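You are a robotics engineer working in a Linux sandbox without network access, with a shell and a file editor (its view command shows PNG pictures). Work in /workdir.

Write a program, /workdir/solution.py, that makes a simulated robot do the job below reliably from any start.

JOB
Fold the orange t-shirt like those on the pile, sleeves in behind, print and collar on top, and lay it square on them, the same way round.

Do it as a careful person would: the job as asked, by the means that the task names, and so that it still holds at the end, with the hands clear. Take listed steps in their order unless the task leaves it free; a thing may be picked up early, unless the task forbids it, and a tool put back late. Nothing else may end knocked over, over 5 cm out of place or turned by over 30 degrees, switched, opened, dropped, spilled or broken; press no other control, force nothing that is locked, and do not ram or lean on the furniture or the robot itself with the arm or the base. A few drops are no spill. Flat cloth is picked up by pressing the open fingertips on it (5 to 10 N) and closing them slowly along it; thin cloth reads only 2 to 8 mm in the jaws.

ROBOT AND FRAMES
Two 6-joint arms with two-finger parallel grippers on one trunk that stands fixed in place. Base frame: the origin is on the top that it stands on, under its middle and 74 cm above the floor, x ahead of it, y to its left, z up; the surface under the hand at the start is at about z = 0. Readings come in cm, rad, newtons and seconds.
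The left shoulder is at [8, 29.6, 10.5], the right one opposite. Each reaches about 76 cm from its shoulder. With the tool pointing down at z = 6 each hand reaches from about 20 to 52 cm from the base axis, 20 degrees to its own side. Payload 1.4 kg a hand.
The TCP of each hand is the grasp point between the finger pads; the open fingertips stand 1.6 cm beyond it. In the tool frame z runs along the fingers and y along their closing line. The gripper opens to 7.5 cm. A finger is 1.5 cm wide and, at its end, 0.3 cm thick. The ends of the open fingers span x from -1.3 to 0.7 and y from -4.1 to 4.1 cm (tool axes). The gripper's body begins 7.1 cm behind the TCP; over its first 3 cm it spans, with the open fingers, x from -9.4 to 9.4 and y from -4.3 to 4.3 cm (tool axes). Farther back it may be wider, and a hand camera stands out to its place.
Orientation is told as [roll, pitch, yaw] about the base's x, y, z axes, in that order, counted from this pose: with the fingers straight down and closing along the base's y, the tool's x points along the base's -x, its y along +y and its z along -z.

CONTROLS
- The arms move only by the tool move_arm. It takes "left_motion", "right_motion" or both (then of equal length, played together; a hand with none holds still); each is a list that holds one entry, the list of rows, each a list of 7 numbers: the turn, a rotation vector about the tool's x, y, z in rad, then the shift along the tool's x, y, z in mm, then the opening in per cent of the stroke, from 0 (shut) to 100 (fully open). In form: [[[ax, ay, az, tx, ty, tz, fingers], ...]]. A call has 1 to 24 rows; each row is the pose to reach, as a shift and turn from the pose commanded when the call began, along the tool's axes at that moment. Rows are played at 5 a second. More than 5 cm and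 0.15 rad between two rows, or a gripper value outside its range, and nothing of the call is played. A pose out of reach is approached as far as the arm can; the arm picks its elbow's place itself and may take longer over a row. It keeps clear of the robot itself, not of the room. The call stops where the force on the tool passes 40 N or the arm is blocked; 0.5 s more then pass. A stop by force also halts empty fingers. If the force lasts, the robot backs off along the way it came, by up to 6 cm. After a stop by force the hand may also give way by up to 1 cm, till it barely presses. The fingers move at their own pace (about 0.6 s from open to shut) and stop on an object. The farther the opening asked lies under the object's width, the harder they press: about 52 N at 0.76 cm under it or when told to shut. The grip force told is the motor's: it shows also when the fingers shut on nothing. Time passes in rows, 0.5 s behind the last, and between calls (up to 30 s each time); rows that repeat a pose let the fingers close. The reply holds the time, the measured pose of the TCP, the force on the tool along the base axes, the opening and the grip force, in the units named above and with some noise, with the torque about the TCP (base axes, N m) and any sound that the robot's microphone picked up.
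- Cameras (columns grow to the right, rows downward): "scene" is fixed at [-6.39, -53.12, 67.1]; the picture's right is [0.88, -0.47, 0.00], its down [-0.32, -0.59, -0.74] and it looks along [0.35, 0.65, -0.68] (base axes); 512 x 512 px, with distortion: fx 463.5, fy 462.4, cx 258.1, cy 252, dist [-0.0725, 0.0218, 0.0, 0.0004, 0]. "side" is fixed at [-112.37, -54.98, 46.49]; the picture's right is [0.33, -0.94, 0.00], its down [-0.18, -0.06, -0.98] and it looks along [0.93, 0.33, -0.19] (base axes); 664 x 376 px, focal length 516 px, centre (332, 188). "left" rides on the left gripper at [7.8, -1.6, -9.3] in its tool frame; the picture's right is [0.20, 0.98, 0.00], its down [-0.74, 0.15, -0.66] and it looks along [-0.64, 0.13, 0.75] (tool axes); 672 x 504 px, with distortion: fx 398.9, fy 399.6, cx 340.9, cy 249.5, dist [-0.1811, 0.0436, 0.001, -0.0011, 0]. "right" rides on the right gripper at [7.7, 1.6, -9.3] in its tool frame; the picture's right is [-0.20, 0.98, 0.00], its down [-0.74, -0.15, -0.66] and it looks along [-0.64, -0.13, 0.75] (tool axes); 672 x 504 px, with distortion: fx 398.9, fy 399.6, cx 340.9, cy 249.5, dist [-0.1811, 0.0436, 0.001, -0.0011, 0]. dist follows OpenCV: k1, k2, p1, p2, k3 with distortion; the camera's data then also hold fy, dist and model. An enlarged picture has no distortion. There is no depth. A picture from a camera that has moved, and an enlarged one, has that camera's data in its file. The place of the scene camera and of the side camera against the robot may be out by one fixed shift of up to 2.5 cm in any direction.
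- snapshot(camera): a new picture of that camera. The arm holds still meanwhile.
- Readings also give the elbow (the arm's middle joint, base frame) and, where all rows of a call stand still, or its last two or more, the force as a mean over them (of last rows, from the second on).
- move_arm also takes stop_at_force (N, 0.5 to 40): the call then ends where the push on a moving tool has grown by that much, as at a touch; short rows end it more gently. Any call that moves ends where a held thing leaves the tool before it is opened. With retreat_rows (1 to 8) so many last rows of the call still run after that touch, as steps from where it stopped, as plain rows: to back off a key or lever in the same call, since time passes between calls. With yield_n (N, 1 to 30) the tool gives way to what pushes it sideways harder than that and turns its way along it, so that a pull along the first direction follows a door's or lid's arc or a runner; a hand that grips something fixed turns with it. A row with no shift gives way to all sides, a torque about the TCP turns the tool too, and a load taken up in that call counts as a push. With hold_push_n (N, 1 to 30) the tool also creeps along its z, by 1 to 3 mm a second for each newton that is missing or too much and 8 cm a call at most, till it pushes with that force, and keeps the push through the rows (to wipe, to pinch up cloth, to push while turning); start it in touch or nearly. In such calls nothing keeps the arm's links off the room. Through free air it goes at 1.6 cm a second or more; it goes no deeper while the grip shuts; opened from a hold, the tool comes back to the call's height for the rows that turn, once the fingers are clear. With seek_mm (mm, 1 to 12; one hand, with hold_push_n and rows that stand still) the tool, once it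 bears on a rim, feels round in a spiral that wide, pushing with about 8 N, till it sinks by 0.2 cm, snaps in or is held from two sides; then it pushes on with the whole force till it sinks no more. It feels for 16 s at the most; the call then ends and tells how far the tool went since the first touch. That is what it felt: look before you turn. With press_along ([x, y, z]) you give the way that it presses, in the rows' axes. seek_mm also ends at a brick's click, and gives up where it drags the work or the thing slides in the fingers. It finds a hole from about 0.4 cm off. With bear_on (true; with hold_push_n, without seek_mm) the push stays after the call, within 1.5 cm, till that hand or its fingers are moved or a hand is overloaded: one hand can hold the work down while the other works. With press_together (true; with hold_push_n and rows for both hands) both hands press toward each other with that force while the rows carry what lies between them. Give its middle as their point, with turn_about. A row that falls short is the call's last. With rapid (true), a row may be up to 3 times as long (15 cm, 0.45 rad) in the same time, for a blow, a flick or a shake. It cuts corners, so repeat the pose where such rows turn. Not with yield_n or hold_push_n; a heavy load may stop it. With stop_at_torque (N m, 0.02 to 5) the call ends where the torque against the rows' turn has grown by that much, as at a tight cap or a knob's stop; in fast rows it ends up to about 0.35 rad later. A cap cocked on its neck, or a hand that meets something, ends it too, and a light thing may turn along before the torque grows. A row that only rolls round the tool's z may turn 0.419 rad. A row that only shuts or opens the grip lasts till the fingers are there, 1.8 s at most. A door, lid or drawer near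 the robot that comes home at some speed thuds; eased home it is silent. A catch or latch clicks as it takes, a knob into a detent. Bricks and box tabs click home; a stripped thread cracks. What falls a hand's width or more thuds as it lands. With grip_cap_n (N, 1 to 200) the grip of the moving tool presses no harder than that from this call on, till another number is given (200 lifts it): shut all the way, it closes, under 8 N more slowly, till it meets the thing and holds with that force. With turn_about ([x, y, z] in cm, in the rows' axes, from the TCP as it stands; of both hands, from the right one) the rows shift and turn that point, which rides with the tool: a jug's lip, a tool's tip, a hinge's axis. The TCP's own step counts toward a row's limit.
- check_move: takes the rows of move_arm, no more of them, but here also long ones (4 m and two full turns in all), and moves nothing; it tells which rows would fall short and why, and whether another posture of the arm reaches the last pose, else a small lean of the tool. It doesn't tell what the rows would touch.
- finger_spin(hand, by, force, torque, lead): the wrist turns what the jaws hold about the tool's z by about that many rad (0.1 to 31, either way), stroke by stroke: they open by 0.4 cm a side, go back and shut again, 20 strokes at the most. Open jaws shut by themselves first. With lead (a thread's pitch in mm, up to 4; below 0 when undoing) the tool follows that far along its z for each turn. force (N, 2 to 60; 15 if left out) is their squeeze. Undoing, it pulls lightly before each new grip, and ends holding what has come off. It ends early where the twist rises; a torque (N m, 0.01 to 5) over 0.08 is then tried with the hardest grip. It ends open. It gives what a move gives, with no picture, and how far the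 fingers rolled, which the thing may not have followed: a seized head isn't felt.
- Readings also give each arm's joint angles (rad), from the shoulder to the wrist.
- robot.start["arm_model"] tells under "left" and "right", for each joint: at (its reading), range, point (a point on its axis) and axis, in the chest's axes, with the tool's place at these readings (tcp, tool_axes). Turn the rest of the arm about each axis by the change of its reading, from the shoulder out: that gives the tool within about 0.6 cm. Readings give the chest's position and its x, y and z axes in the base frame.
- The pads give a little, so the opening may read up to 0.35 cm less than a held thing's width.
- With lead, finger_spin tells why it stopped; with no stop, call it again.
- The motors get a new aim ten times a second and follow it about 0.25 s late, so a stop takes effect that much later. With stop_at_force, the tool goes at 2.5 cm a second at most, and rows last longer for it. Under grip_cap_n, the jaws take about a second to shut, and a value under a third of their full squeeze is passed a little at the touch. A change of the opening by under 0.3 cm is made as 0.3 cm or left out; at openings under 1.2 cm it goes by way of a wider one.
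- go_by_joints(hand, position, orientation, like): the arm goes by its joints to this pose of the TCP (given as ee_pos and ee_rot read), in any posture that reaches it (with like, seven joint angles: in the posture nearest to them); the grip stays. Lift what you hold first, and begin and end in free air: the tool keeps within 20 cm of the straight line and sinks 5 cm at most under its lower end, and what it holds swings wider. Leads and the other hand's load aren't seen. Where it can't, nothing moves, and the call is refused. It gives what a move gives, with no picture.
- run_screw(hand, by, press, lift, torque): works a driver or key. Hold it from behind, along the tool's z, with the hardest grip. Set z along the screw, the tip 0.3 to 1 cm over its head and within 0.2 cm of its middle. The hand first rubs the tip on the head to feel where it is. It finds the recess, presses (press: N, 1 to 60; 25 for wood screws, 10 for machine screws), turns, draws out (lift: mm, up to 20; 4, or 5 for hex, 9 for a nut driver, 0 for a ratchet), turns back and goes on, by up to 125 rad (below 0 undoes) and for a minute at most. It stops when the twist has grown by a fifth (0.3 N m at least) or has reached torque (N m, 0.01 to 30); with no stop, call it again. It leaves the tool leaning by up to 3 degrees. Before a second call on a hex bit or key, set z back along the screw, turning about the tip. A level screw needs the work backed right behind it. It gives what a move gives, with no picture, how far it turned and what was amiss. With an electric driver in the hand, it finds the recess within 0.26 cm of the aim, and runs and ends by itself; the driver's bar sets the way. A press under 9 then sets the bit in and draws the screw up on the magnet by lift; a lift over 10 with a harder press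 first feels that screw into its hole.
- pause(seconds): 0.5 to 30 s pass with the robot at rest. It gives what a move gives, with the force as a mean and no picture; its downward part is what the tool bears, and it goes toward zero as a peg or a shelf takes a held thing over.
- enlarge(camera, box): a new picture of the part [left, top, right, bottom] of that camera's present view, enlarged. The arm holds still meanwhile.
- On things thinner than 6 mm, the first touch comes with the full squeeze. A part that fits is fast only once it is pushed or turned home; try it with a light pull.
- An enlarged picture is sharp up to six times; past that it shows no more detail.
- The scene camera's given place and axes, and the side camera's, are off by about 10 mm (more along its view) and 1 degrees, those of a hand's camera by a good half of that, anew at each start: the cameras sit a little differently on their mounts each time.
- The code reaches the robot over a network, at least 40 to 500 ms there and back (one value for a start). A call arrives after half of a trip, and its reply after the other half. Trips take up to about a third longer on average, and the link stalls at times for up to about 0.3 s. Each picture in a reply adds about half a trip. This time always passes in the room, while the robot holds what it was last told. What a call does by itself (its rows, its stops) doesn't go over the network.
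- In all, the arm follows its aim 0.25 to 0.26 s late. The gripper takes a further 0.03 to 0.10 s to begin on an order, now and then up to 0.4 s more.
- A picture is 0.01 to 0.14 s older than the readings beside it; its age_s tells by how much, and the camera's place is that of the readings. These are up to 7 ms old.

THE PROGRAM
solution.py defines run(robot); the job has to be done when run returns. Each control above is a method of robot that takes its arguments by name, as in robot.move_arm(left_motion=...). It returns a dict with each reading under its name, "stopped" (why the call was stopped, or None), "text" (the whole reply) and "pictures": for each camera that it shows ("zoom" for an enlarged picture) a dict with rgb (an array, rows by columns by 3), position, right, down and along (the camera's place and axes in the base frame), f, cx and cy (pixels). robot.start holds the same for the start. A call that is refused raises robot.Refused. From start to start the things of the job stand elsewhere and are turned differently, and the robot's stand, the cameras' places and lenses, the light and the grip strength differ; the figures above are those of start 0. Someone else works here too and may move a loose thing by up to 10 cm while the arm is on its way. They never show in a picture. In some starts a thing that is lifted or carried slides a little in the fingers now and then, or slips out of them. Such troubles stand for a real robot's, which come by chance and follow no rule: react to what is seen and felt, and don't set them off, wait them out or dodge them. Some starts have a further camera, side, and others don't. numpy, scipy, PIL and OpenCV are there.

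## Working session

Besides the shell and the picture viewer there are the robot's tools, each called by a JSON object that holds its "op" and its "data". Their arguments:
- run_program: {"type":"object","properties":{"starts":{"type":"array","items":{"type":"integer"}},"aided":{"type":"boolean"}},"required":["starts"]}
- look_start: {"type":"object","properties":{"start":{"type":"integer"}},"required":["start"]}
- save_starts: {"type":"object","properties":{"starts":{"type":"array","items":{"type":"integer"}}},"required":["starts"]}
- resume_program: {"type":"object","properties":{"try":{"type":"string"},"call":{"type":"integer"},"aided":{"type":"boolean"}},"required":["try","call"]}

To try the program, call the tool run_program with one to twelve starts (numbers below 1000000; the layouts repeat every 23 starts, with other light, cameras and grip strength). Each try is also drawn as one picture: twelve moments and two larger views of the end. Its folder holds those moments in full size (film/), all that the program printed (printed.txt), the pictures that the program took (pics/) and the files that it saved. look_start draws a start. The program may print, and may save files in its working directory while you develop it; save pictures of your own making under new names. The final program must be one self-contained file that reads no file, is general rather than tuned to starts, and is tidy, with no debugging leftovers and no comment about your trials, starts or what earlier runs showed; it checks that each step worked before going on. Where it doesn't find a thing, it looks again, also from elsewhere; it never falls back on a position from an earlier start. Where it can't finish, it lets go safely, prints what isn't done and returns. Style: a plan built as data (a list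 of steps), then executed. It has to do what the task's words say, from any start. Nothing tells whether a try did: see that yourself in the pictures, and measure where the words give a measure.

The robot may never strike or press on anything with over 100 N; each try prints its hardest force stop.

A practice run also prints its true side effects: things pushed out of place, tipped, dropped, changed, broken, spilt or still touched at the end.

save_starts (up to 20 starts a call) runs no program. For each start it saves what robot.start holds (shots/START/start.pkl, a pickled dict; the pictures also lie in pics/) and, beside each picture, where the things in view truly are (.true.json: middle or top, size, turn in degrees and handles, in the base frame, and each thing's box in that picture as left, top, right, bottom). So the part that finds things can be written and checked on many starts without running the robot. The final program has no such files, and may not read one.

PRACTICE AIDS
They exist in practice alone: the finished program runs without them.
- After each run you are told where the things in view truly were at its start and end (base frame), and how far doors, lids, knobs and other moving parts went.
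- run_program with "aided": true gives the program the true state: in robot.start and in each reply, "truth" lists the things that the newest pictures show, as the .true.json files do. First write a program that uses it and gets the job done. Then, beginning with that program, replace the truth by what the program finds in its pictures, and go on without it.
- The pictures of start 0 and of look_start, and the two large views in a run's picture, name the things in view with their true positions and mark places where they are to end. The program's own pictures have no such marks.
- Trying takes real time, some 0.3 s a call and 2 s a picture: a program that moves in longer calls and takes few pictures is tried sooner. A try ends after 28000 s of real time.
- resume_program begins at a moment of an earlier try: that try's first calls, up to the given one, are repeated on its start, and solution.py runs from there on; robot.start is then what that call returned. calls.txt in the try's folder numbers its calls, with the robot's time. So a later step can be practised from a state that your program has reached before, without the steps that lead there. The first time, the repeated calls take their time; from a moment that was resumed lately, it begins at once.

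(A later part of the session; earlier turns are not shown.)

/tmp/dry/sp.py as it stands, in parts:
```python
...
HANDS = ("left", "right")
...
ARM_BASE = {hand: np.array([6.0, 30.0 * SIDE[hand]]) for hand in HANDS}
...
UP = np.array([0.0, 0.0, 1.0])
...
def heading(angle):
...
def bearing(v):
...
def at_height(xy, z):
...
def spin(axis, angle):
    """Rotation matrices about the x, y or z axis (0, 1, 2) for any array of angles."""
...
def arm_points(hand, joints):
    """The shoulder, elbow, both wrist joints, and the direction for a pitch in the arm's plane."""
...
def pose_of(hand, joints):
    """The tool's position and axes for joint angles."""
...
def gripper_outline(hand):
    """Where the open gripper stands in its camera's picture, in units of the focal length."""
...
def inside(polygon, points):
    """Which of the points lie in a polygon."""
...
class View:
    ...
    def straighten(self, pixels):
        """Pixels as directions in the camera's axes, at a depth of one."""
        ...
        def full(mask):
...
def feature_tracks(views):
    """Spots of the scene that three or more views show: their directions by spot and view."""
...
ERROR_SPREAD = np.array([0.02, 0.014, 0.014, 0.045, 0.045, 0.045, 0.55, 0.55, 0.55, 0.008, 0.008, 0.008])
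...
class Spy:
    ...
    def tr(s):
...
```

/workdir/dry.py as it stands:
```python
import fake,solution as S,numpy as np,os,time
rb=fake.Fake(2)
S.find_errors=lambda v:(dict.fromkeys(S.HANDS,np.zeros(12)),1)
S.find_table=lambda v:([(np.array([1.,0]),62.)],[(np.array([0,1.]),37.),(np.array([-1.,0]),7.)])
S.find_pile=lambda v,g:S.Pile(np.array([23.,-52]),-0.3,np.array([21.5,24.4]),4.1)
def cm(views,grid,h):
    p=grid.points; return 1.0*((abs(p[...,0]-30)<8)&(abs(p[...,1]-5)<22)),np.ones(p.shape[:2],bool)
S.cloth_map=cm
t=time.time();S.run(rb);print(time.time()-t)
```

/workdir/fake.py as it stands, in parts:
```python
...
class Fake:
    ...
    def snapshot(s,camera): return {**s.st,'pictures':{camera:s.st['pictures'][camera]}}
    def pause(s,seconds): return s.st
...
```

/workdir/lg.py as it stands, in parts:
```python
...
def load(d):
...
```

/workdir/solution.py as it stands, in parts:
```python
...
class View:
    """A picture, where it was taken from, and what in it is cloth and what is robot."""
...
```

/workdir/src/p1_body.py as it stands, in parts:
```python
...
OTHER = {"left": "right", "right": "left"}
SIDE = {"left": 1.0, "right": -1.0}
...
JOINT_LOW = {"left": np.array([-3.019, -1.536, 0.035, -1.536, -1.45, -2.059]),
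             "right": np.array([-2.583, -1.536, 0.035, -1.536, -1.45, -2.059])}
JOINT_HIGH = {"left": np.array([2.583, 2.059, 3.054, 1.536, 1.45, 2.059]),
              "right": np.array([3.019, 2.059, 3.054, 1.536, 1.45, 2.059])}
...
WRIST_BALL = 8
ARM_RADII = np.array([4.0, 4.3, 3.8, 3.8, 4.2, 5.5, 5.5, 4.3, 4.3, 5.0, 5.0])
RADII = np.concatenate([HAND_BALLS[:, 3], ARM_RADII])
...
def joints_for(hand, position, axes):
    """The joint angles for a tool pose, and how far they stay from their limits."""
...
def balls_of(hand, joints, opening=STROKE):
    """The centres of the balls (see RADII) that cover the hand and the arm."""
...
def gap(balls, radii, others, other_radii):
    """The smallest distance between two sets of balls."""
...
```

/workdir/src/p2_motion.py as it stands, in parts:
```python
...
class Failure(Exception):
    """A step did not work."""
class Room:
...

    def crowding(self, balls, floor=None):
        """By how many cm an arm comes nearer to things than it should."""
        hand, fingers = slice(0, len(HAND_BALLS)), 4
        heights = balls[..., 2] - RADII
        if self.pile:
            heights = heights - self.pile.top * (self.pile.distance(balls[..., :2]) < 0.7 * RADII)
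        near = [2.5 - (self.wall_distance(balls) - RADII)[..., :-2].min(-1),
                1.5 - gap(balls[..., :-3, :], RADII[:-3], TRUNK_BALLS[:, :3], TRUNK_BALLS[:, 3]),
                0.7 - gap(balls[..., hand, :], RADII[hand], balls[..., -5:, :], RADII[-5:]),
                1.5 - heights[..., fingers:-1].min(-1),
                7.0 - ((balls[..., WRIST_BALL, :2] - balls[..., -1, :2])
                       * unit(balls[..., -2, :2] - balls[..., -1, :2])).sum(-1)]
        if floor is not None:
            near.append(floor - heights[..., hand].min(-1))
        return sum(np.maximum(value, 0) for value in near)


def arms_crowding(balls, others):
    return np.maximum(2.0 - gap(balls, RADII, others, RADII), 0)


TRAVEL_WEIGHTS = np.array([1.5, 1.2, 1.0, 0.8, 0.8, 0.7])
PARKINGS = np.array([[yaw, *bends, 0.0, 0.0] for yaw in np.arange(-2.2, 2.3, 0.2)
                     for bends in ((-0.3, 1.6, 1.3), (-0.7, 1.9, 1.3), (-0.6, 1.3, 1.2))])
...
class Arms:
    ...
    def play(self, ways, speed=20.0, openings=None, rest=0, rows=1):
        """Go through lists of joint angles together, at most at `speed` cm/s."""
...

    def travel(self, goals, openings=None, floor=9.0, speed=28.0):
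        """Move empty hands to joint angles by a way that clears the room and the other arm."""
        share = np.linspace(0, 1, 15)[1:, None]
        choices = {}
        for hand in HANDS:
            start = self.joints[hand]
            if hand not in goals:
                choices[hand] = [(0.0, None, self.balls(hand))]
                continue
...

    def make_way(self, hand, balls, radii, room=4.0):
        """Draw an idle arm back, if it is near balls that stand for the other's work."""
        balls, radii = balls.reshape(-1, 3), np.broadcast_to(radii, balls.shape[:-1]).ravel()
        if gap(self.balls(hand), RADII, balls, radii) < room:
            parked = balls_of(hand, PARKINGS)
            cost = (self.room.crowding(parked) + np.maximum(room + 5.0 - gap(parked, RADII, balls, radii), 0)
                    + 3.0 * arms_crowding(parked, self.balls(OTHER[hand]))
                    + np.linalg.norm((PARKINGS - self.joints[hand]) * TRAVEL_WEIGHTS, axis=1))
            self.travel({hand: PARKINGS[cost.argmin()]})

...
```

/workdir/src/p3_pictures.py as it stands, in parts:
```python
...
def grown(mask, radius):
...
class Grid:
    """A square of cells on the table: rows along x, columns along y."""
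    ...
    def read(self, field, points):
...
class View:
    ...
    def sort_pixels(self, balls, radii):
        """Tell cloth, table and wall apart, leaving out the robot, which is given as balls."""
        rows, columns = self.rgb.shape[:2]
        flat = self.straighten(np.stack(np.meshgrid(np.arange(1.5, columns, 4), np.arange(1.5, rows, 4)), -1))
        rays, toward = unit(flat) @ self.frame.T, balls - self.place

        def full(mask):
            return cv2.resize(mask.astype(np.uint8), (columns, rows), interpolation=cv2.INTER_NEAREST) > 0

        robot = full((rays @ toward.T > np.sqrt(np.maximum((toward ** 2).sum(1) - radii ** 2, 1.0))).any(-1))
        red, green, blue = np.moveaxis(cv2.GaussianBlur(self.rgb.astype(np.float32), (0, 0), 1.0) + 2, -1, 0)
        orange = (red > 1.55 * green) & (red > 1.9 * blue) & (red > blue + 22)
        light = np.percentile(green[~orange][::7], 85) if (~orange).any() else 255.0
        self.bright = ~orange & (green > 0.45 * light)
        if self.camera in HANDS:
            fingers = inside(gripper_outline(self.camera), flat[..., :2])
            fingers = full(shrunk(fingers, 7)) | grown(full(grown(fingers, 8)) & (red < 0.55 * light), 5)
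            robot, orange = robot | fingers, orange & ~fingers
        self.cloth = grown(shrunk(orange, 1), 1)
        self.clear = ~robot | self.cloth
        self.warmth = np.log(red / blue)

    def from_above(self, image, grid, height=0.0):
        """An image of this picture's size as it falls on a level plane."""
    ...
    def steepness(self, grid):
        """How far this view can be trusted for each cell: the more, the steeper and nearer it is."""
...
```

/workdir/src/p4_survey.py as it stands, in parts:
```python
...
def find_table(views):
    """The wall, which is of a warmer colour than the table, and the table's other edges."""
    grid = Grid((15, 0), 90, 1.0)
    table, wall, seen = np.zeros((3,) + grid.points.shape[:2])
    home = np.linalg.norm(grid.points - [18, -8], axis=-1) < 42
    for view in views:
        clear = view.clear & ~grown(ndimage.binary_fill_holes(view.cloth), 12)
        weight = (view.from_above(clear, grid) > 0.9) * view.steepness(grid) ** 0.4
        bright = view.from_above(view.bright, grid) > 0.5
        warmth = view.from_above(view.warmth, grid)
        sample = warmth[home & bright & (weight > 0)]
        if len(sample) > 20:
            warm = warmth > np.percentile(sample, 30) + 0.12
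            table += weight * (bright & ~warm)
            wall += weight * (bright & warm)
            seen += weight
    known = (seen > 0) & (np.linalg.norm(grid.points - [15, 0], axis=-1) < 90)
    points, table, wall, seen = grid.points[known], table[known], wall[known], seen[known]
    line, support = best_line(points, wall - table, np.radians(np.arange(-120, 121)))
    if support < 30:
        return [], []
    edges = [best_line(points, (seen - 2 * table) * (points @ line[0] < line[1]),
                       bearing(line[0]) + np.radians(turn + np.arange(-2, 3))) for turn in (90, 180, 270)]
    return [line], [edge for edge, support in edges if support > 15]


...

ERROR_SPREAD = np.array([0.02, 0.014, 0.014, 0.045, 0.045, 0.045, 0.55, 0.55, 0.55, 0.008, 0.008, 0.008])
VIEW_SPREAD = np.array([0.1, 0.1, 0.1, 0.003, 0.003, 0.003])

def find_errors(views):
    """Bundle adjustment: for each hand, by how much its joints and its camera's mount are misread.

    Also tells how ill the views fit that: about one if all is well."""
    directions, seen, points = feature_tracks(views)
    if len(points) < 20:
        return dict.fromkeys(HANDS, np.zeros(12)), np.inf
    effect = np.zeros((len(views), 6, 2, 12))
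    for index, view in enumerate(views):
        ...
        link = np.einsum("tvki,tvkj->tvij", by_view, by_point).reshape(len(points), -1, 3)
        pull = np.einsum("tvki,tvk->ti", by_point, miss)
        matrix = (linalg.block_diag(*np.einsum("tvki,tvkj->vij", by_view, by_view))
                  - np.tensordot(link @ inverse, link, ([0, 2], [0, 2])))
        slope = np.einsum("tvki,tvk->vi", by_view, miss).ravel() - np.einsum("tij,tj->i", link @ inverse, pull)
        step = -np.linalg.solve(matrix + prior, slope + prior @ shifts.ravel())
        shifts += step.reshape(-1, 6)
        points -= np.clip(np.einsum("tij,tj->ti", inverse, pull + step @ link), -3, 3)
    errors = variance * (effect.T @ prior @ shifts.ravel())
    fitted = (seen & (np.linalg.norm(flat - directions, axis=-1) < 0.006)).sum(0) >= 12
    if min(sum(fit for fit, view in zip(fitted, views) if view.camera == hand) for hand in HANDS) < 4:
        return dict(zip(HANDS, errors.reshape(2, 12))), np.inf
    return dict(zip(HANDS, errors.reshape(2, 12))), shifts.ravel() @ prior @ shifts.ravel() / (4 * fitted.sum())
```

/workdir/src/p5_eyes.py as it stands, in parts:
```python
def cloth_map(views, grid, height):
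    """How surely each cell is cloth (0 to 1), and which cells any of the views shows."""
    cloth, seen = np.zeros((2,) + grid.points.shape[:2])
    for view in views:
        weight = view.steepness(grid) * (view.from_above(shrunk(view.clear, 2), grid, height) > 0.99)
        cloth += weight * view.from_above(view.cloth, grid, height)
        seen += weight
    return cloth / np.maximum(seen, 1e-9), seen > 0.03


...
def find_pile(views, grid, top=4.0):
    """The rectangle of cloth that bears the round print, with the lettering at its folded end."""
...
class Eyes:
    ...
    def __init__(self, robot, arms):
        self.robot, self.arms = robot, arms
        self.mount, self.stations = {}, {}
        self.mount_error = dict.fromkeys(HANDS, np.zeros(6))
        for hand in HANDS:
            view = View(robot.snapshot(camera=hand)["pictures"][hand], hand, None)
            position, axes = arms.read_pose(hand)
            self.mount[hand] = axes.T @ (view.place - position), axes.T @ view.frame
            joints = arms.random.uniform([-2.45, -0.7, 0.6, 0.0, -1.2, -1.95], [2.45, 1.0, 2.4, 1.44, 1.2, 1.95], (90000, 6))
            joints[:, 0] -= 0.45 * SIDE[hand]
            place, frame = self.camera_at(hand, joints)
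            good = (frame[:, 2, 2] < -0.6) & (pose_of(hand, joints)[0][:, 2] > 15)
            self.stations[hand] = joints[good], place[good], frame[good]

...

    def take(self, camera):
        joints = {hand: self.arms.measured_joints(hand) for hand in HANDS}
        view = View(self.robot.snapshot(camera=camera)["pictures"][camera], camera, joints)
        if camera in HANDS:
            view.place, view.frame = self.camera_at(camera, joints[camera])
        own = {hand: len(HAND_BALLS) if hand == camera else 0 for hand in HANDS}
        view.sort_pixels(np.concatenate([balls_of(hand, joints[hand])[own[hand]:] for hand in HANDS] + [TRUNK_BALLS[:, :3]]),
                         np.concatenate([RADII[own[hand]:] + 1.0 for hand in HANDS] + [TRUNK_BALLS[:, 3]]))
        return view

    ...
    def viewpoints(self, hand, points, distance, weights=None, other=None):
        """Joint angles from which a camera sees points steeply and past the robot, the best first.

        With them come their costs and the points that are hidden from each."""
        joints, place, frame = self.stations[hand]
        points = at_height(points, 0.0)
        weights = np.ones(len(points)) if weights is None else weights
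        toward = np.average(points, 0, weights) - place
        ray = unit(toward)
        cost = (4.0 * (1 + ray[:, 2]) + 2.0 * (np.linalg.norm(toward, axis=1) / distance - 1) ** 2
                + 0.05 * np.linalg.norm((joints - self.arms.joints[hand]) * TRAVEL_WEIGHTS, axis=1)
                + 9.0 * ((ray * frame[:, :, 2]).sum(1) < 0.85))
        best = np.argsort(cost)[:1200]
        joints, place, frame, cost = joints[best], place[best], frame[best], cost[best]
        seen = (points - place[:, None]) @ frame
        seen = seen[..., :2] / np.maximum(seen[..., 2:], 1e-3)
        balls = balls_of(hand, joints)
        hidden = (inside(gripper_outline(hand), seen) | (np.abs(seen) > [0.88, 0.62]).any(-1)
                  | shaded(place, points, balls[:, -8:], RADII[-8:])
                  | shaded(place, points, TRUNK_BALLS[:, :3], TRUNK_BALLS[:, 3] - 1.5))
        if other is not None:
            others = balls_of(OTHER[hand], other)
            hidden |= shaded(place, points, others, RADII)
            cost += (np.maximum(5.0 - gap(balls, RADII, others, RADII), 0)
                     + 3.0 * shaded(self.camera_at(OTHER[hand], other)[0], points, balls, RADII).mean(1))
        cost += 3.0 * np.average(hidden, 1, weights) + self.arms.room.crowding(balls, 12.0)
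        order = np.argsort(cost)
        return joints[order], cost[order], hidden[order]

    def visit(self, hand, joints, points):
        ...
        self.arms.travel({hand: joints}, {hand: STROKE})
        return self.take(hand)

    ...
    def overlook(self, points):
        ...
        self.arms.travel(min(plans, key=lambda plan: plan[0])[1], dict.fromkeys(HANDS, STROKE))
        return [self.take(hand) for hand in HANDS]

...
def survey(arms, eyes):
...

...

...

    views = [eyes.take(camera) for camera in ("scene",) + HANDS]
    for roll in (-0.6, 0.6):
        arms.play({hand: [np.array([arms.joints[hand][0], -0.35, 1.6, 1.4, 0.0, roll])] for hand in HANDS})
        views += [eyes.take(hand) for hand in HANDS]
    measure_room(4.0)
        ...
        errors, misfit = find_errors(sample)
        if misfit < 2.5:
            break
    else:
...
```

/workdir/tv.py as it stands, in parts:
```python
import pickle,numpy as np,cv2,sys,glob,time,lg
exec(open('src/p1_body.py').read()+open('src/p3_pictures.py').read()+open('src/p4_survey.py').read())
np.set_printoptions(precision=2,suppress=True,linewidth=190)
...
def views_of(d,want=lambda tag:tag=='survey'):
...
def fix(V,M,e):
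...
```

View /workdir/v/a.png

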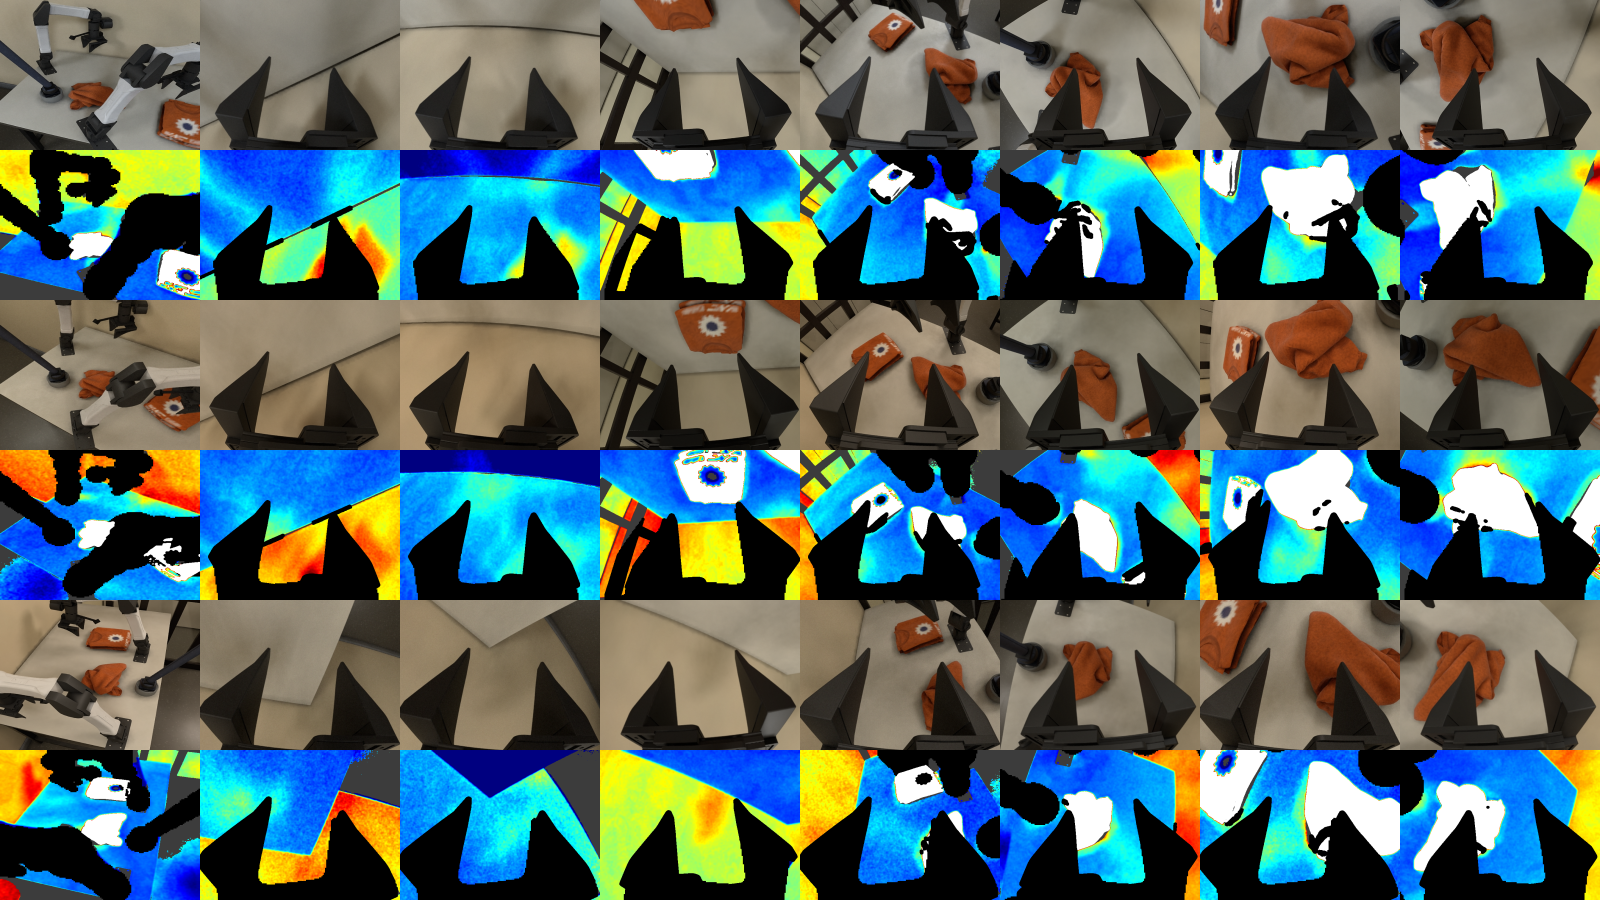

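```bash
cd /workdir; python3 - <<'E'
s=open('src/p3_pictures.py').read()
s=s.replace("(red < 0.55 * light), 5)","(red < np.where(orange, 0.25, 0.55) * light), 4)")
s=s.replace('''        self.bright = ~orange & (green > 0.45 * light)
''','').replace("self.warmth = np.log(red / blue)","self.green, self.warmth = green, np.log(np.sqrt(red * green) / blue)")
open('src/p3_pictures.py','w').write(s)
s=open('src/p4_survey.py').read()
a=s.index("    for view in views:\n        clear = view.clear");b=s.index("    known = (seen > 0)")
s=s[:a]+'''    for camera in {view.camera for view in views}:
        weight, green, warmth = np.swapaxes([
            [(view.from_above(view.clear & ~grown(ndimage.binary_fill_holes(view.cloth), 12), grid) > 0.9)
             * view.steepness(grid) ** 0.4, view.from_above(view.green, grid), view.from_above(view.warmth, grid)]
            for view in views if view.camera == camera], 0, 1)
        sample = home & (weight > 0)
        if sample.sum() > 20:
            bright = green > 0.55 * np.percentile(green[sample], 70)
            warm = np.clip((warmth - np.percentile(warmth[sample & bright], 30) - 0.05) / 0.06, 0, 1)
            table += (weight * bright * (1 - warm)).sum(0)
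            wall += (weight * bright * warm).sum(0)
            seen += weight.sum(0)
'''+s[b:]
open('src/p4_survey.py','w').write(s)
E
cat > t1.py <<'E'
from tv import *
exec(open('src/p2_motion.py').read()+open('src/p5_eyes.py').read())
f=lambda V:' '.join('%d/%.0f'%(round(np.degrees(bearing(n))),o) for n,o in sum(find_table(V),[]))
import json
for d in sorted(glob.glob('runs/008_*')):
    if '230' in d: continue
    V,M=views_of(d);a=f(V[:7]);b=f(V[:9])
    e,ill=find_errors(V[9:23]);fix(V,M,e);p=find_pile(V[1:],Grid((15,-5),75,0.5))
    T=[t for t in lg.load(d)[0][2]['truth'] if 'yaw' in t][:1]
    print(d[-3:],a,'|',b,'|',f(V[1:]),'|',round(ill,1),p and T and (p.centre-T[0]['centre'][:2],round(np.degrees(p.collar)-90-T[0]['yaw']),p.size,round(float(p.top),1)))
E
OMP_NUM_THREADS=1 python3 t1.py
```

```text
rt0 46/50 135/26 -136/20 | 46/49 134/20 -136/20 | 45/48 134/23 -135/22 -43/100 | 2.1 (array([-0.32,  0.4 ]), 0, array([22.02, 21.6 ]), 5.4)
rt1 -44/48 46/62 134/23 | -44/48 48/61 | -44/50 45/62 138/24 | 14.7 None
t11 44/49 136/24 -137/20 | 45/49 136/24 -137/20 | 44/48 135/22 -134/23 -44/97 | 0.7 (array([-1.12,  0.2 ]), -4, array([21.55, 22.12]), 3.4)
130 2/62 91/46 180/4 -89/76 | 2/62 91/46 180/6 -89/76 | 0/64 90/46 179/7 -88/75 | 0.8 (array([-0.6 , -0.11]), -6, array([22.07, 22.41]), 4.0)
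rt2 1/66 91/36 180/8 -87/84 | 3/66 91/36 -179/8 -85/84 | 3/61 92/36 -179/8 | 0.9 None
t27 -2/60 90/36 176/4 -91/76 | 1/58 91/36 180/9 -91/77 | 2/62 91/36 -179/7 -86/86 | 0.7 (array([1.4 , 0.34]), 2, array([23.44, 22.  ]), 4.0)
rt5 45/48 136/24 -134/23 | 45/48 134/24 -134/23 | 44/48 135/23 -134/23 -44/97 | 3.0 (array([-0.83, -0.13]), -5, array([20.78, 22.11]), 3.4)
t61 2/64 91/46 180/7 -89/77 | 1/63 91/46 179/7 -87/78 | 0/64 90/46 179/7 -88/75 | 0.8 None
t88 1/56 92/35 180/9 | 4/56 94/34 -178/10 | 3/63 92/36 -179/6 -85/84 | 1.2 (array([2.12, 1.16]), 3, array([21.97, 22.19]), 4.0)
t96 0/60 91/36 -179/6 -88/80 | 1/60 91/36 180/8 -87/82 | 3/62 91/36 -179/8 | 0.7 (array([1.83, 0.5 ]), 3, array([23.19, 21.65]), 4.0)
```

```bash
cd /workdir; cat > t1.py <<'E'
from tv import *
exec(open('src/p2_motion.py').read()+open('src/p5_eyes.py').read())
out=[]
def ortho(V,g,z,pw=1):
    acc=0;ws=1e-9
    for v in V:
        w=(v.steepness(g)**pw*(v.from_above(v.clear|(pw==1)&~inside(gripper_outline(v.camera),v.straighten(np.stack(np.meshgrid(np.arange(672.),np.arange(504.)),-1))[...,:2]),g,z)>.99))[...,None];acc=acc+w*v.from_above(v.rgb,g,z);ws=ws+w
    return np.ascontiguousarray((acc/ws*1.3).clip(0,255)[::-1,::-1,::-1].astype(np.uint8))
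def poly(im,g,P,c=(255,255,0)): cv2.polylines(im,[(len(im)-1-((np.array(P)-g.corner)/g.cell)[:,::-1]).round().astype(np.int32)],True,c,1)
Q=np.array([[1,1],[1,-1],[-1,-1],[-1,1]])/2
for s in (0,5,96):
    d='runs/008_start%d'%s;V,M=views_of(d);e,ill=find_errors(V[9:23]);fix(V,M,e);T=lg.load(d)[0][2]['truth'];t=[t for t in T if 'yaw' in t][0]
    g=Grid(t['centre'],20,0.08);a=ortho(V[1:],g,4.0,4);R=spin(2,np.radians(t['yaw']))[:2,:2];poly(a,g,Q*t['size'][:2]@R.T+t['centre'][:2])
    g=Grid((15,0),35,0.14);b=ortho(V[7:23],g,0.2)
    for B in ARM_BASE.values(): poly(b,g,Q*[7.2,20]+B)
    poly(b,g,5*heading(np.arange(20)*.314));poly(b,g,Q*.5+T[0]['neck'][:2]);out.append(np.vstack([a[:500,:500],b[:500,:500]]))
cv2.imwrite('v/a.png',np.hstack(out))
E
OMP_NUM_THREADS=1 python3 t1.py
```

```text
(no output)
```

View /workdir/v/a.png

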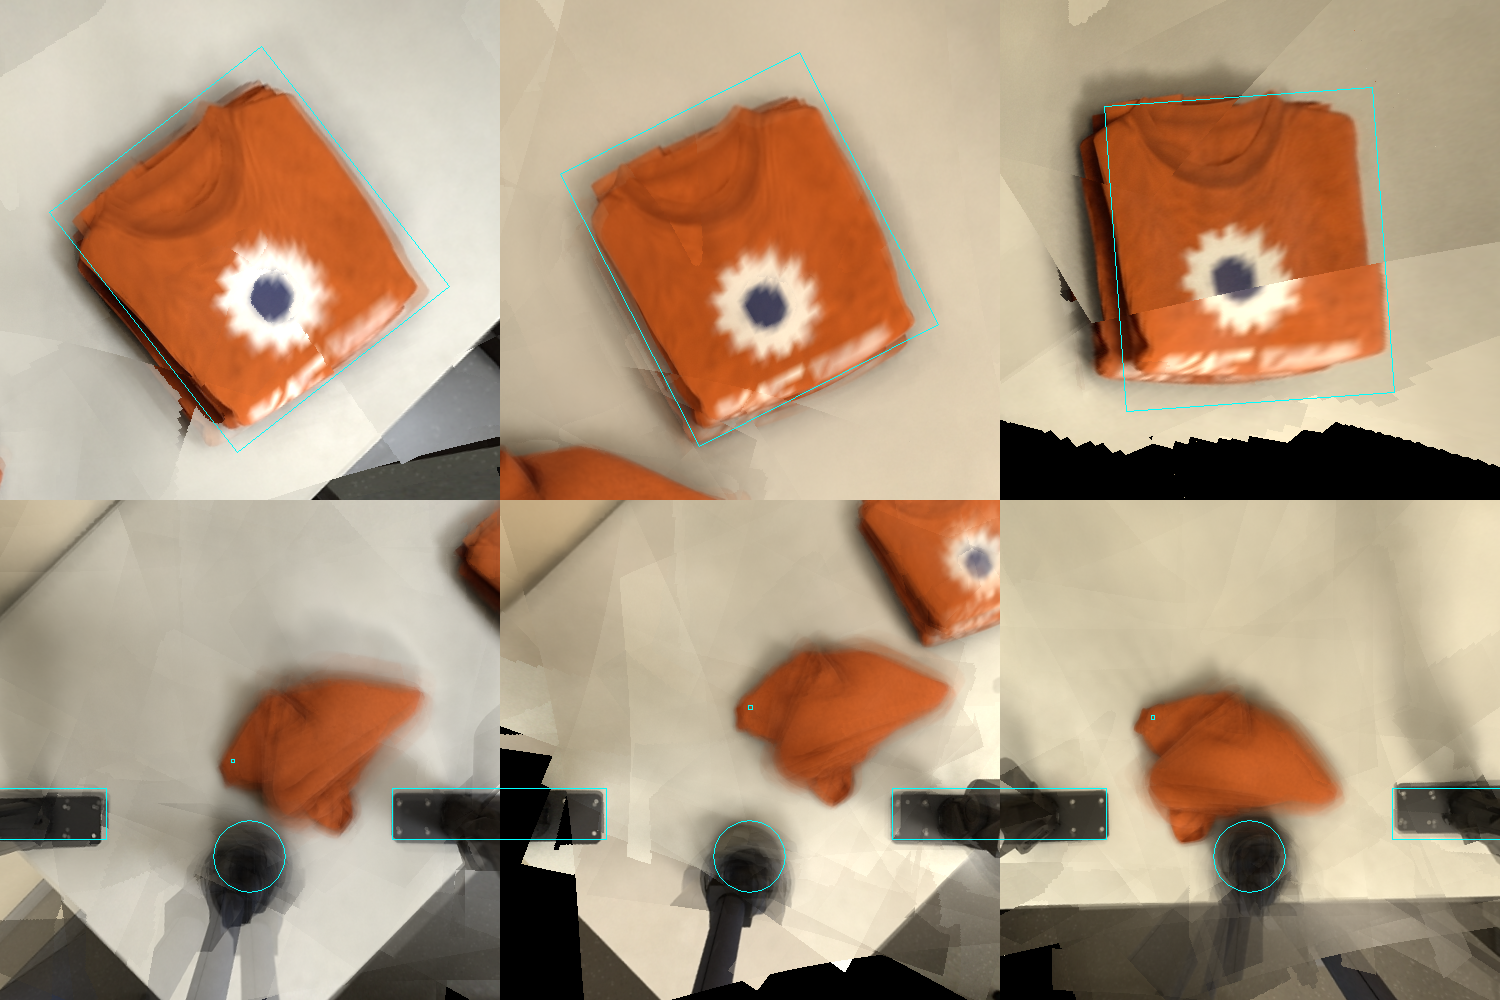

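```bash
cd /workdir; cat > t1.py <<'E'
from tv import *
import tv,copy
exec(open('src/p2_motion.py').read()+open('src/p5_eyes.py').read())
def tau(h,q):
    def pot(q):
        s,e,k,w,al=arm_points(h,q);P,R=pose_of(h,q)
        return 0.0981*(0.7*s+1.15*e+0.68*k+1.42*w+R[...,2]*7+R[...,0]*1.2)[...,2]
    return -(pot(q+1e-4*np.eye(6))-pot(q))/1e-4
for s in (96,88,2,130,11):
    d='runs/008_start%d'%s;V0,M=views_of(d);ft=feature_tracks(V0[9:37]);T=[t for t in lg.load(d)[0][2]['truth'] if 'yaw' in t][0]
    tv.feature_tracks=lambda v:(ft[0],ft[1],ft[2].copy())
    for flex,yaw in ((0,0.02),(0,0.005),(1,0.02),(1,0.005)):
        V=[copy.copy(v) for v in V0]
        for v in V[1:]: v.joints={h:q+flex*np.radians([0,.05,.11,.43,.52,.5])*tau(h,q) for h,q in v.joints.items()}
        fix(V,M,dict.fromkeys(HANDS,np.zeros(12)));ERROR_SPREAD[0]=yaw
        e,ill=find_errors(V[9:37]);fix(V,M,e);p=find_pile(V[1:],Grid(T['centre'],25,0.3))
        print(s,flex,yaw,round(ill,2),np.degrees(e['left'][:6]).round(1),np.degrees(e['right'][:6]).round(1),p and (p.centre-T['centre'][:2],round(np.degrees(p.collar)-90-T['yaw'])))
E
OMP_NUM_THREADS=1 python3 t1.py
```

```text
96 0 0.02 0.79 [ 1.6  0.1 -0.3  0.9 -0.7 -1.2] [ 1.9  0.5 -0.3 -2.6 -1.2 -0.1] (array([1.85, 0.51]), 3)
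96 0 0.005 1.27 [ 1.4  0.3 -0.7  1.1 -0.7 -1.2] [ 1.6  0.4 -0.1 -2.7 -1.1 -0.2] (array([1.81, 0.36]), 3)
96 1 0.02 0.64 [ 1.6 -0.2 -0.2  0.2 -0.8 -1.2] [ 1.9  0.2 -0.3 -3.2 -1.1 -0. ] (array([1.82, 1.1 ]), 3)
96 1 0.005 1.13 [ 1.4 -0.  -0.6  0.4 -0.7 -1.2] [ 1.7  0.1 -0.1 -3.3 -1.  -0.1] (array([1.79, 1.  ]), 3)
88 0 0.02 1.54 [ 2.1  0.4  0.2 -0.4  0.2 -0.1] [ 2.1  0.   0.3 -5.4  0.6 -1.5] (array([2.15, 1.16]), 3)
88 0 0.005 2.25 [ 1.8  0.5 -0.2 -0.1  0.2 -0.1] [ 1.8 -0.1  0.5 -5.5  0.6 -1.5] (array([1.99, 1.01]), 2)
88 1 0.02 1.36 [ 2.1  0.   0.1 -0.9  0.2 -0.2] [ 2.1 -0.1  0.2 -6.   0.6 -1.6] (array([2.02, 1.49]), 2)
88 1 0.005 2.08 [ 1.9  0.2 -0.2 -0.7  0.2 -0.1] [ 1.8 -0.3  0.4 -6.   0.7 -1.6] (array([1.91, 1.36]), 3)
2 0 0.02 0.9 [-0.1  0.5 -0.8  4.5  2.7 -3. ] [ 1.7  0.7 -0.5  2.4 -2.5  0.8] None
2 0 0.005 1.13 [ 0.   0.7 -1.   4.5  2.7 -2.8] [ 1.3  0.7 -0.5  2.4 -2.4  0.6] None
2 1 0.02 0.7 [-0.1  0.1 -0.6  3.8  2.7 -3. ] [ 1.7  0.4 -0.7  1.9 -2.4  0.9] None
2 1 0.005 0.95 [ 0.   0.3 -0.9  3.8  2.7 -2.9] [ 1.4  0.4 -0.7  1.9 -2.4  0.7] None
130 0 0.02 1.06 [-0.4  0.1 -0.4 -0.4  0.5 -1.9] [-1.   0.4 -0.2 -0.   1.5 -0.5] (array([-0.22, -0.22]), -1)
130 0 0.005 1.17 [-0.4  0.  -0.2 -0.5  0.4 -2. ] [-0.8  0.4 -0.2 -0.   1.5 -0.5] (array([-0.18, -0.16]), -3)
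130 1 0.02 0.85 [-0.4 -0.2 -0.3 -1.1  0.4 -2. ] [-0.9  0.1 -0.2 -0.6  1.5 -0.5] (array([-0.38,  0.26]), -2)
130 1 0.005 0.94 [-0.4 -0.3 -0.1 -1.2  0.4 -2. ] [-0.8  0.1 -0.3 -0.6  1.5 -0.4] (array([-0.33,  0.34]), -2)
11 0 0.02 0.85 [ 0.2  0.4  0.1  1.  -0.1 -3. ] [-0.5  0.5  0.2  1.2  0.7  3. ] (array([-1.09,  0.23]), -4)
11 0 0.005 0.87 [ 0.2  0.4  0.1  1.  -0.1 -3. ] [-0.4  0.5  0.2  1.2  0.7  3.1] (array([-1.18,  0.25]), -3)
11 1 0.02 0.64 [ 0.2 -0.   0.1  0.5 -0.1 -3.1] [-0.4  0.4  0.1  0.7  0.7  3.1] (array([-1.55,  0.48]), -3)
11 1 0.005 0.66 [ 0.1 -0.   0.1  0.5 -0.1 -3.1] [-0.3  0.4  0.1  0.7  0.7  3.1] (array([-1.58,  0.54]), -4)
```

```bash
cd /workdir; cat > t2.py <<'E'
from tv import *
import tv,copy,inspect
src=open('src/p4_survey.py').read();src=src[src.index('def find_errors'):].replace("    errors = variance *","    return matrix,shifts.ravel(),slope\n    errors = variance *");exec(src,tv.__dict__)
tv.VIEW_SPREAD[:]*=3;out=[]
for s in (96,27,88,2,130,61,11):
    V,M=views_of('runs/008_start%d'%s);V=V[9:]
    out.append((s,[(v.camera,v.joints[v.camera],v.place) for v in V],*tv.find_errors(V)))
pickle.dump(out,open('/tmp/H.pkl','wb'))
E
OMP_NUM_THREADS=2 python3 t2.py
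cat > t1.py <<'E'
from tv import *
out=pickle.load(open('/tmp/H.pkl','rb'))
def cols(h,q,C):
    s,e,k,w,al=arm_points(h,q);P,R=pose_of(h,q);Y=spin(2,q[0]);c=np.cumsum(q[1:4])
    F=[np.eye(3),Y,Y@spin(1,c[0]),Y@spin(1,c[1]),Y@spin(1,c[2]),Y@spin(1,c[2])@spin(0,-q[4])];O=[at_height(ARM_BASE[h],0.),s,e,k,w,w];ax=[2,1,1,1,0,2]
    rot=lambda a,o:np.r_[np.cross(a,C-o),a];tr=lambda a:np.r_[a,0,0,0]
    ms=[((s+e)/2,1.4,1),((e+k)/2,0.9,2),((k+w)/2,0.45,3),(w+R[:,2]*2,0.4,4),(w+R[:,2]*8,0.7,5),(P+R@[7.8,0,-10],0.1,5)]
    tau=[sum(m*0.0981*np.cross(F[j][:,ax[j]],p-O[j])@-UP for p,m,l in ms if l>=j) for j in range(6)]
    J=[rot(F[j][:,ax[j]],O[j]) for j in range(6)]
    return dict(yaw=J[:1],big=J[1:3],wrist=J[3:],mpos=[tr(a) for a in R.T],mrot=[rot(a,C) for a in R.T],bpos=[tr(a) for a in np.eye(3)],btilt=[rot(a,O[0]) for a in np.eye(3)[:2]],
      lpos=[tr(a) for j in range(1,6) for a in F[j].T],lrot=[rot(F[j][:,i],O[j]) for j in range(1,6) for i in range(3) if i!=ax[j]],
      scale=[J[j]*(q[j]-[0,0,1.7,1.3,0,0][j]) for j in range(6)],flex=[J[j]*tau[j]*[0,.1,.2,1,1,1][j] for j in range(6)],lash=[J[j]*np.tanh(tau[j]/.1) for j in range(6)])
K=[]
for s,V,H,x,g in out:
    cs=[cols(*v) for v in V];same=np.kron(np.array([[a[0]==b[0] for b in V] for a in V]),np.ones((6,6)));k={}
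    for n in cs[0]: D=np.concatenate([np.array(c[n]).T for c in cs]);k[n]=D@D.T*same
    k['npos']=np.diag(np.tile([1,1,1,0,0,0.],len(V)));k['nrot']=np.diag(np.tile([0,0,0,1,1,1.],len(V)))
    k['njoint']=linalg.block_diag(*[np.array(c['yaw']+c['big']+c['wrist']).T@np.array(c['yaw']+c['big']+c['wrist']) for c in cs])
    K.append(k)
names=list(K[0]);unit_=np.array([1 if 'pos' in n else 1/57.3 for n in names])
def nll(l):
    tot=0;G=np.zeros(len(l));v=(np.exp(l)*unit_)**2
    for (s,V,H,x,g),k in zip(out,K):
        C=sum(a*k[n] for a,n in zip(v,names));b=H@x-g;A=np.eye(len(x))+H@C;Ai=np.linalg.inv(A);u=Ai@b
        tot+=np.linalg.slogdet(A)[1]-b@C@u;W=Ai@H-np.outer(u,u);G+=[2*a*(W*k[n]).sum() for a,n in zip(v,names)]
    return tot,G
r=optimize.minimize(nll,np.log(np.full(len(names),.3)),jac=True,method='L-BFGS-B',options=dict(maxiter=80,ftol=1e-14));print(dict(zip(names,np.exp(r.x).round(2).tolist())))
E
python3 t1.py
```

```text
{'yaw': 1.2, 'big': 0.26, 'wrist': 1.76, 'mpos': 0.43, 'mrot': 0.33, 'bpos': 0.17, 'btilt': 0.22, 'lpos': 0.02, 'lrot': 0.13, 'scale': 0.1, 'flex': 0.37, 'lash': 0.18, 'npos': 0.0, 'nrot': 0.08, 'njoint': 0.08}
```

```bash
cd /workdir; python3 - <<'E'
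s=open('t1.py').read()
s=s.replace("bpos=[tr(a) for a in np.eye(3)],","bposx=[tr(np.eye(3)[0])],bposy=[tr(np.eye(3)[1])],bposz=[tr(np.eye(3)[2])],rpos=[tr(Y[:,0])],pitchc=[J[3]+tr(np.array([24.,0,0]))],pitchd=[J[3]-tr(np.array([24.,0,0]))],pitchu=[J[3]],").replace("wrist=J[3:]","wrist=J[4:]")
s+='''
v=(np.exp(r.x)*unit_)**2
for (s,V,H,x,g),k in zip(out,K):
    C=sum(a*k[n] for a,n in zip(v,names));u=np.linalg.solve(np.eye(len(x))+H@C,H@x-g).reshape(-1,6);cs=[cols(*a) for a in V]
    for h in HANDS: print(s,h[0],*[f"{n}={(sum(np.array(c[n])@ui for c,ui,a in zip(cs,u,V) if a[0]==h)*v[names.index(n)]/unit_[names.index(n)]).round(1)}" for n in ('yaw','big','pitchc','pitchu','wrist','mpos','flex','lash')])
'''
open('t1.py','w').write(s)
E
python3 t1.py
```

```text
{'yaw': 0.66, 'big': 0.34, 'wrist': 1.46, 'mpos': 0.44, 'mrot': 0.33, 'bposx': 0.03, 'bposy': 0.22, 'bposz': 0.03, 'rpos': 0.13, 'pitchc': 1.19, 'pitchd': 0.03, 'pitchu': 1.79, 'btilt': 0.26, 'lpos': 0.02, 'lrot': 0.13, 'scale': 0.07, 'flex': 0.25, 'lash': 0.19, 'npos': 0.0, 'nrot': 0.07, 'njoint': 0.1}
96 l yaw=[0.3] big=[ 0.1 -0.3] pitchc=[0.8] pitchu=[-0.2] wrist=[ 0.6 -0.8] mpos=[ 0.1 -0.1  0.2] flex=[ 0.   0.2 -0.1  0.1  0.2 -0. ] lash=[ 0.   0.2 -0.1  0.1  0.2 -0.1]
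96 r yaw=[1.1] big=[ 0.3 -0.1] pitchc=[-1.1] pitchu=[-1.8] wrist=[1.  0.1] mpos=[ 0.6 -0.1 -0.7] flex=[ 0.   0.3  0.  -0.1 -0.1  0. ] lash=[ 0.   0.1 -0.   0.   0.2  0.1]
27 l yaw=[0.3] big=[ 0.  -0.3] pitchc=[0.9] pitchu=[-0.1] wrist=[ 0.4 -0.3] mpos=[-0.2  0.1  0.2] flex=[ 0.   0.3 -0.1  0.1  0.2  0. ] lash=[ 0.   0.2 -0.1  0.2  0.1  0. ]
27 r yaw=[0.6] big=[ 0.3 -0.1] pitchc=[-1.1] pitchu=[-1.5] wrist=[ 0.9 -0.8] mpos=[-0.   0.2  0.4] flex=[ 0.   0.2 -0.1  0.   0.1  0. ] lash=[ 0.   0.1 -0.  -0.1  0.1  0.1]
88 l yaw=[0.5] big=[0.3 0.1] pitchc=[1.6] pitchu=[-2.2] wrist=[-0.2 -0. ] mpos=[-1.1 -0.1  0.5] flex=[0.  0.3 0.  0.3 0.2 0. ] lash=[0.  0.1 0.  0.1 0.2 0.1]
88 r yaw=[0.7] big=[0.1 0.2] pitchc=[-2.] pitchu=[-4.] wrist=[-0.8 -1.8] mpos=[-0.3 -0.1 -0.4] flex=[ 0.   0.4  0.2  0.   0.2 -0.1] lash=[ 0.   0.1  0.   0.2  0.2 -0.3]
2 l yaw=[-0.2] big=[-0.   0.3] pitchc=[1.4] pitchu=[1.7] wrist=[-2.9 -2.1] mpos=[ 0.6 -0.5 -0.6] flex=[0.  0.1 0.2 0.3 0.1 0. ] lash=[0.  0.1 0.1 0.2 0.  0.1]
2 r yaw=[1.] big=[ 0.2 -0. ] pitchc=[-0.3] pitchu=[2.1] wrist=[2.7 0.8] mpos=[ 0.9  0.2 -0.7] flex=[ 0.   0.1  0.1  0.2  0.1 -0. ] lash=[ 0.   0.1 -0.   0.2  0.1 -0.1]
130 l yaw=[-0.3] big=[ 0.1 -0.1] pitchc=[-0.5] pitchu=[-0.5] wrist=[-0.7 -1.8] mpos=[ 0.3 -0.3 -0.5] flex=[ 0.   0.1 -0.1  0.   0.3  0. ] lash=[ 0.   0.  -0.   0.3  0.   0.1]
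130 r yaw=[-0.4] big=[ 0.5 -0.1] pitchc=[0.8] pitchu=[-1.4] wrist=[-1.5 -0.1] mpos=[ 0.4  0.5 -0.3] flex=[ 0.   0.1 -0.1  0.3  0.4  0. ] lash=[ 0.   0.1 -0.   0.2  0.1  0.2]
61 l yaw=[-0.1] big=[-0.1 -0.2] pitchc=[-0.3] pitchu=[-0.8] wrist=[-0.4 -1.1] mpos=[ 0.5 -0.1 -0.7] flex=[0.  0.1 0.1 0.1 0.3 0. ] lash=[ 0.   0.2 -0.1  0.2  0.1  0. ]
61 r yaw=[-0.5] big=[0.4 0.1] pitchc=[0.5] pitchu=[-1.3] wrist=[-1.5 -0.8] mpos=[ 0.6  0.1 -0.2] flex=[ 0.   0.2 -0.   0.2  0.2 -0. ] lash=[ 0.   0.1  0.   0.2  0.1 -0.1]
11 l yaw=[0.2] big=[0.2 0.2] pitchc=[0.1] pitchu=[0.3] wrist=[ 0.  -2.9] mpos=[ 0.2  0.1 -0.7] flex=[0.  0.1 0.1 0.1 0.2 0. ] lash=[0.  0.2 0.1 0.1 0.3 0. ]
11 r yaw=[-0.3] big=[0.6 0.1] pitchc=[0.4] pitchu=[0.6] wrist=[-0.8  3.2] mpos=[ 0.1 -0.3 -0.5] flex=[ 0.   0.2  0.  -0.   0.2  0. ] lash=[0.  0.2 0.  0.1 0.1 0.2]
```

```bash
cd /workdir; python3 - <<'E'
s=open('src/p2_motion.py').read()
a=s.index("    def travel(");b=s.index("    def make_way")
s=s[:a]+'''    def curves(self, hand, goal, floor, spread):
        """Smooth ways to joint angles that keep clear of the room, as (cost, way, balls), the best first."""
        start, share = self.joints[hand], np.linspace(0, 1, 33)[:, None]
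        guides = np.tile(start + np.array([[1 / 3], [2 / 3]]) * (goal - start), (150, 1, 1))
        guides[1::3, :, 1:5] += self.random.uniform(0.3, 1.5, (50, 1, 1)) * (DRAWN_IN - guides[1::3, :, 1:5])
        noise = self.random.normal(size=(150, 1, 6)) + 0.6 * self.random.normal(size=(150, 2, 6))
        guides += noise * np.linspace(0, spread, 150)[:, None, None]
        ways = ((1 - share) ** 3 * start + share ** 3 * goal
                + 3 * share * (1 - share) * ((1 - share) * guides[:, :1] + share * guides[:, 1:]))
        ways = np.clip(ways, np.minimum.reduce([JOINT_LOW[hand] + [0.1, 0.1, 0.5, 0.1, 0.1, 0.1], start, goal]),
                       np.maximum.reduce([JOINT_HIGH[hand] - 0.1, start, goal]))
        balls = balls_of(hand, ways)
        tips = balls[..., :2, :].mean(-2)
        low = np.minimum.reduce([end[2] - 2.0 + 0.7 * np.linalg.norm((tips - end)[..., :2], axis=-1)
                                 for end in tips[0, [0, -1]]])
        crowding = self.room.crowding(balls, np.minimum(floor, low) - 2.0, 2.0)
        cost = np.linalg.norm(np.diff(ways, axis=1) * TRAVEL_WEIGHTS, axis=-1).sum(-1) + 0.3 * crowding.sum(-1)
        return [(cost[i], ways[i], balls[i]) for i in np.argsort(cost) if passable(crowding[i], 2.3)]

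    def travel(self, goals, openings=None, floor=9.0, speed=28.0):
        """Move to joint angles by ways that clear the room and the other arm."""
        for spread in (0.7, 1.2, 1.8):
            choices = [self.curves(hand, goals[hand], floor, spread)[:150 if len(goals) == 1 else 12] if hand in goals
                       else [(0.0, None, self.balls(hand))] for hand in HANDS]
            pairs = [(left, right, arms_crowding(left[2], right[2], 2.0)) for left, right in itertools.product(*choices)]
            pairs = [pair for pair in pairs if passable(pair[2], 2.0)]
            if pairs:
                pair = min(pairs, key=lambda pair: pair[0][0] + pair[1][0] + 0.3 * pair[2].sum())
                return self.play({hand: way[1][1:] for hand, way in zip(HANDS, pair) if hand in goals}, speed, openings)
        if len(goals) == 1:
            raise Failure("there is no clear way for the arm")
        first = max(HANDS, key=lambda hand: gap(balls_of(hand, goals[hand]), RADII, self.balls(OTHER[hand]), RADII))
        self.make_way(OTHER[first], balls_of(first, np.linspace(self.joints[first], goals[first], 5)[1:]), RADII)
        for hand in (first, OTHER[first]):
            self.travel({hand: goals[hand]}, openings and {hand: openings[hand]}, floor, speed)

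'''+s[b:]
s=s.replace('''def arms_crowding(balls, others):
    return np.maximum(2.0 - gap(balls, RADII, others, RADII), 0)
''','''def arms_crowding(balls, others, margin=0.0):
    return np.maximum(2.0 + margin - gap(balls, RADII, others, RADII), 0)


def passable(crowding, limit):
    """Whether a way is nowhere more crowded than a limit, or than its ends are."""
    return crowding.max() <= max(limit, crowding[0] + 0.3, crowding[-1] + 0.3)
''')
s=s.replace("def crowding(self, balls, floor=None):","def crowding(self, balls, floor=None, margin=0.0):").replace("return sum(np.maximum(value, 0) for value in near)","return np.maximum(np.maximum.reduce(near) + margin, 0)")
s=s.replace("0.7 - gap(balls[..., hand, :]","1.5 - gap(balls[..., hand, :]")
s=s.replace("PARKINGS =","DRAWN_IN = np.array([-0.7, 1.9, 1.2, 0.0])\nPARKINGS =")
s=s.replace('''            cost = (self.room.crowding(parked) + np''','''            cost = (2.0 * self.room.crowding(parked, margin=2.0) + 3.0 * (SIDE[hand] * PARKINGS[:, 0] < -1.3) + np''')
open('src/p2_motion.py','w').write(s)
s=open('src/p1_body.py').read()
s=s.replace("4.3, 4.3, 5.0, 5.0])","4.3, 4.3, 5.3, 6.0])")
open('src/p1_body.py','w').write(s)
s=open('src/p4_survey.py').read()
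s=s.replace("[0.02, 0.014, 0.014, 0.045, 0.045, 0.045, 0.55, 0.55, 0.55, 0.008, 0.008, 0.008]","[0.02, 0.008, 0.008, 0.045, 0.035, 0.035, 0.55, 0.35, 0.55, 0.007, 0.007, 0.007]")
open('src/p4_survey.py','w').write(s)
s=open('src/p5_eyes.py').read()
s=s.replace('''View(robot.snapshot(camera=hand)["pictures"][hand], hand, None)''','''View(robot.start["pictures"][hand], hand, None)''')
s=s.replace('''        if camera in HANDS:
            view.place''','''        if camera in HANDS:
            axes = view.frame @ self.mount[camera][1].T
            joints[camera] = (joints_for(camera, view.place - axes @ self.mount[camera][0], axes)[0]
                              + self.arms.misread[camera])
            view.place''')
s=s.replace('''    def take(self, camera):
''','''    def take(self, cameras):
        """Views from cameras, once the arms have come to rest."""
        self.arms.reading = self.robot.pause(seconds=0.6)
        return [self.view_from(camera) for camera in cameras]

    def view_from(self, camera):
''')
s=s.replace("return self.take(hand)","return self.take([hand])[0]").replace("[self.take(hand) for hand in HANDS]","self.take(HANDS)").replace('[eyes.take(camera) for camera in ("scene",) + HANDS]','eyes.take(("scene",) + HANDS)').replace("[eyes.take(hand) for hand in HANDS]","eyes.take(HANDS)")
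s=s.replace("self.arms.room.crowding(balls, 12.0)","self.arms.room.crowding(balls, 10.0, 2.5)")
s=s.replace("good = (frame[:, 2, 2] < -0.6) &","good = (SIDE[hand] * joints[:, 0] > -1.45) & (frame[:, 2, 2] < -0.6) &").replace("            joints[:, 0] -= 0.45 * SIDE[hand]\n","")
s=s.replace("misfit < 2.5","misfit < 4.0")
open('src/p5_eyes.py','w').write(s)
E
cat src/p[1-5]*.py src/dev.py src/e4.py > solution.py; cd /tmp/dry; rm -f log.pkl; START=2 python3 /workdir/dry.py; grep -a -A12 "FAIL\|Traceback" dev.txt | head -30
```

```text
7.157333135604858
```

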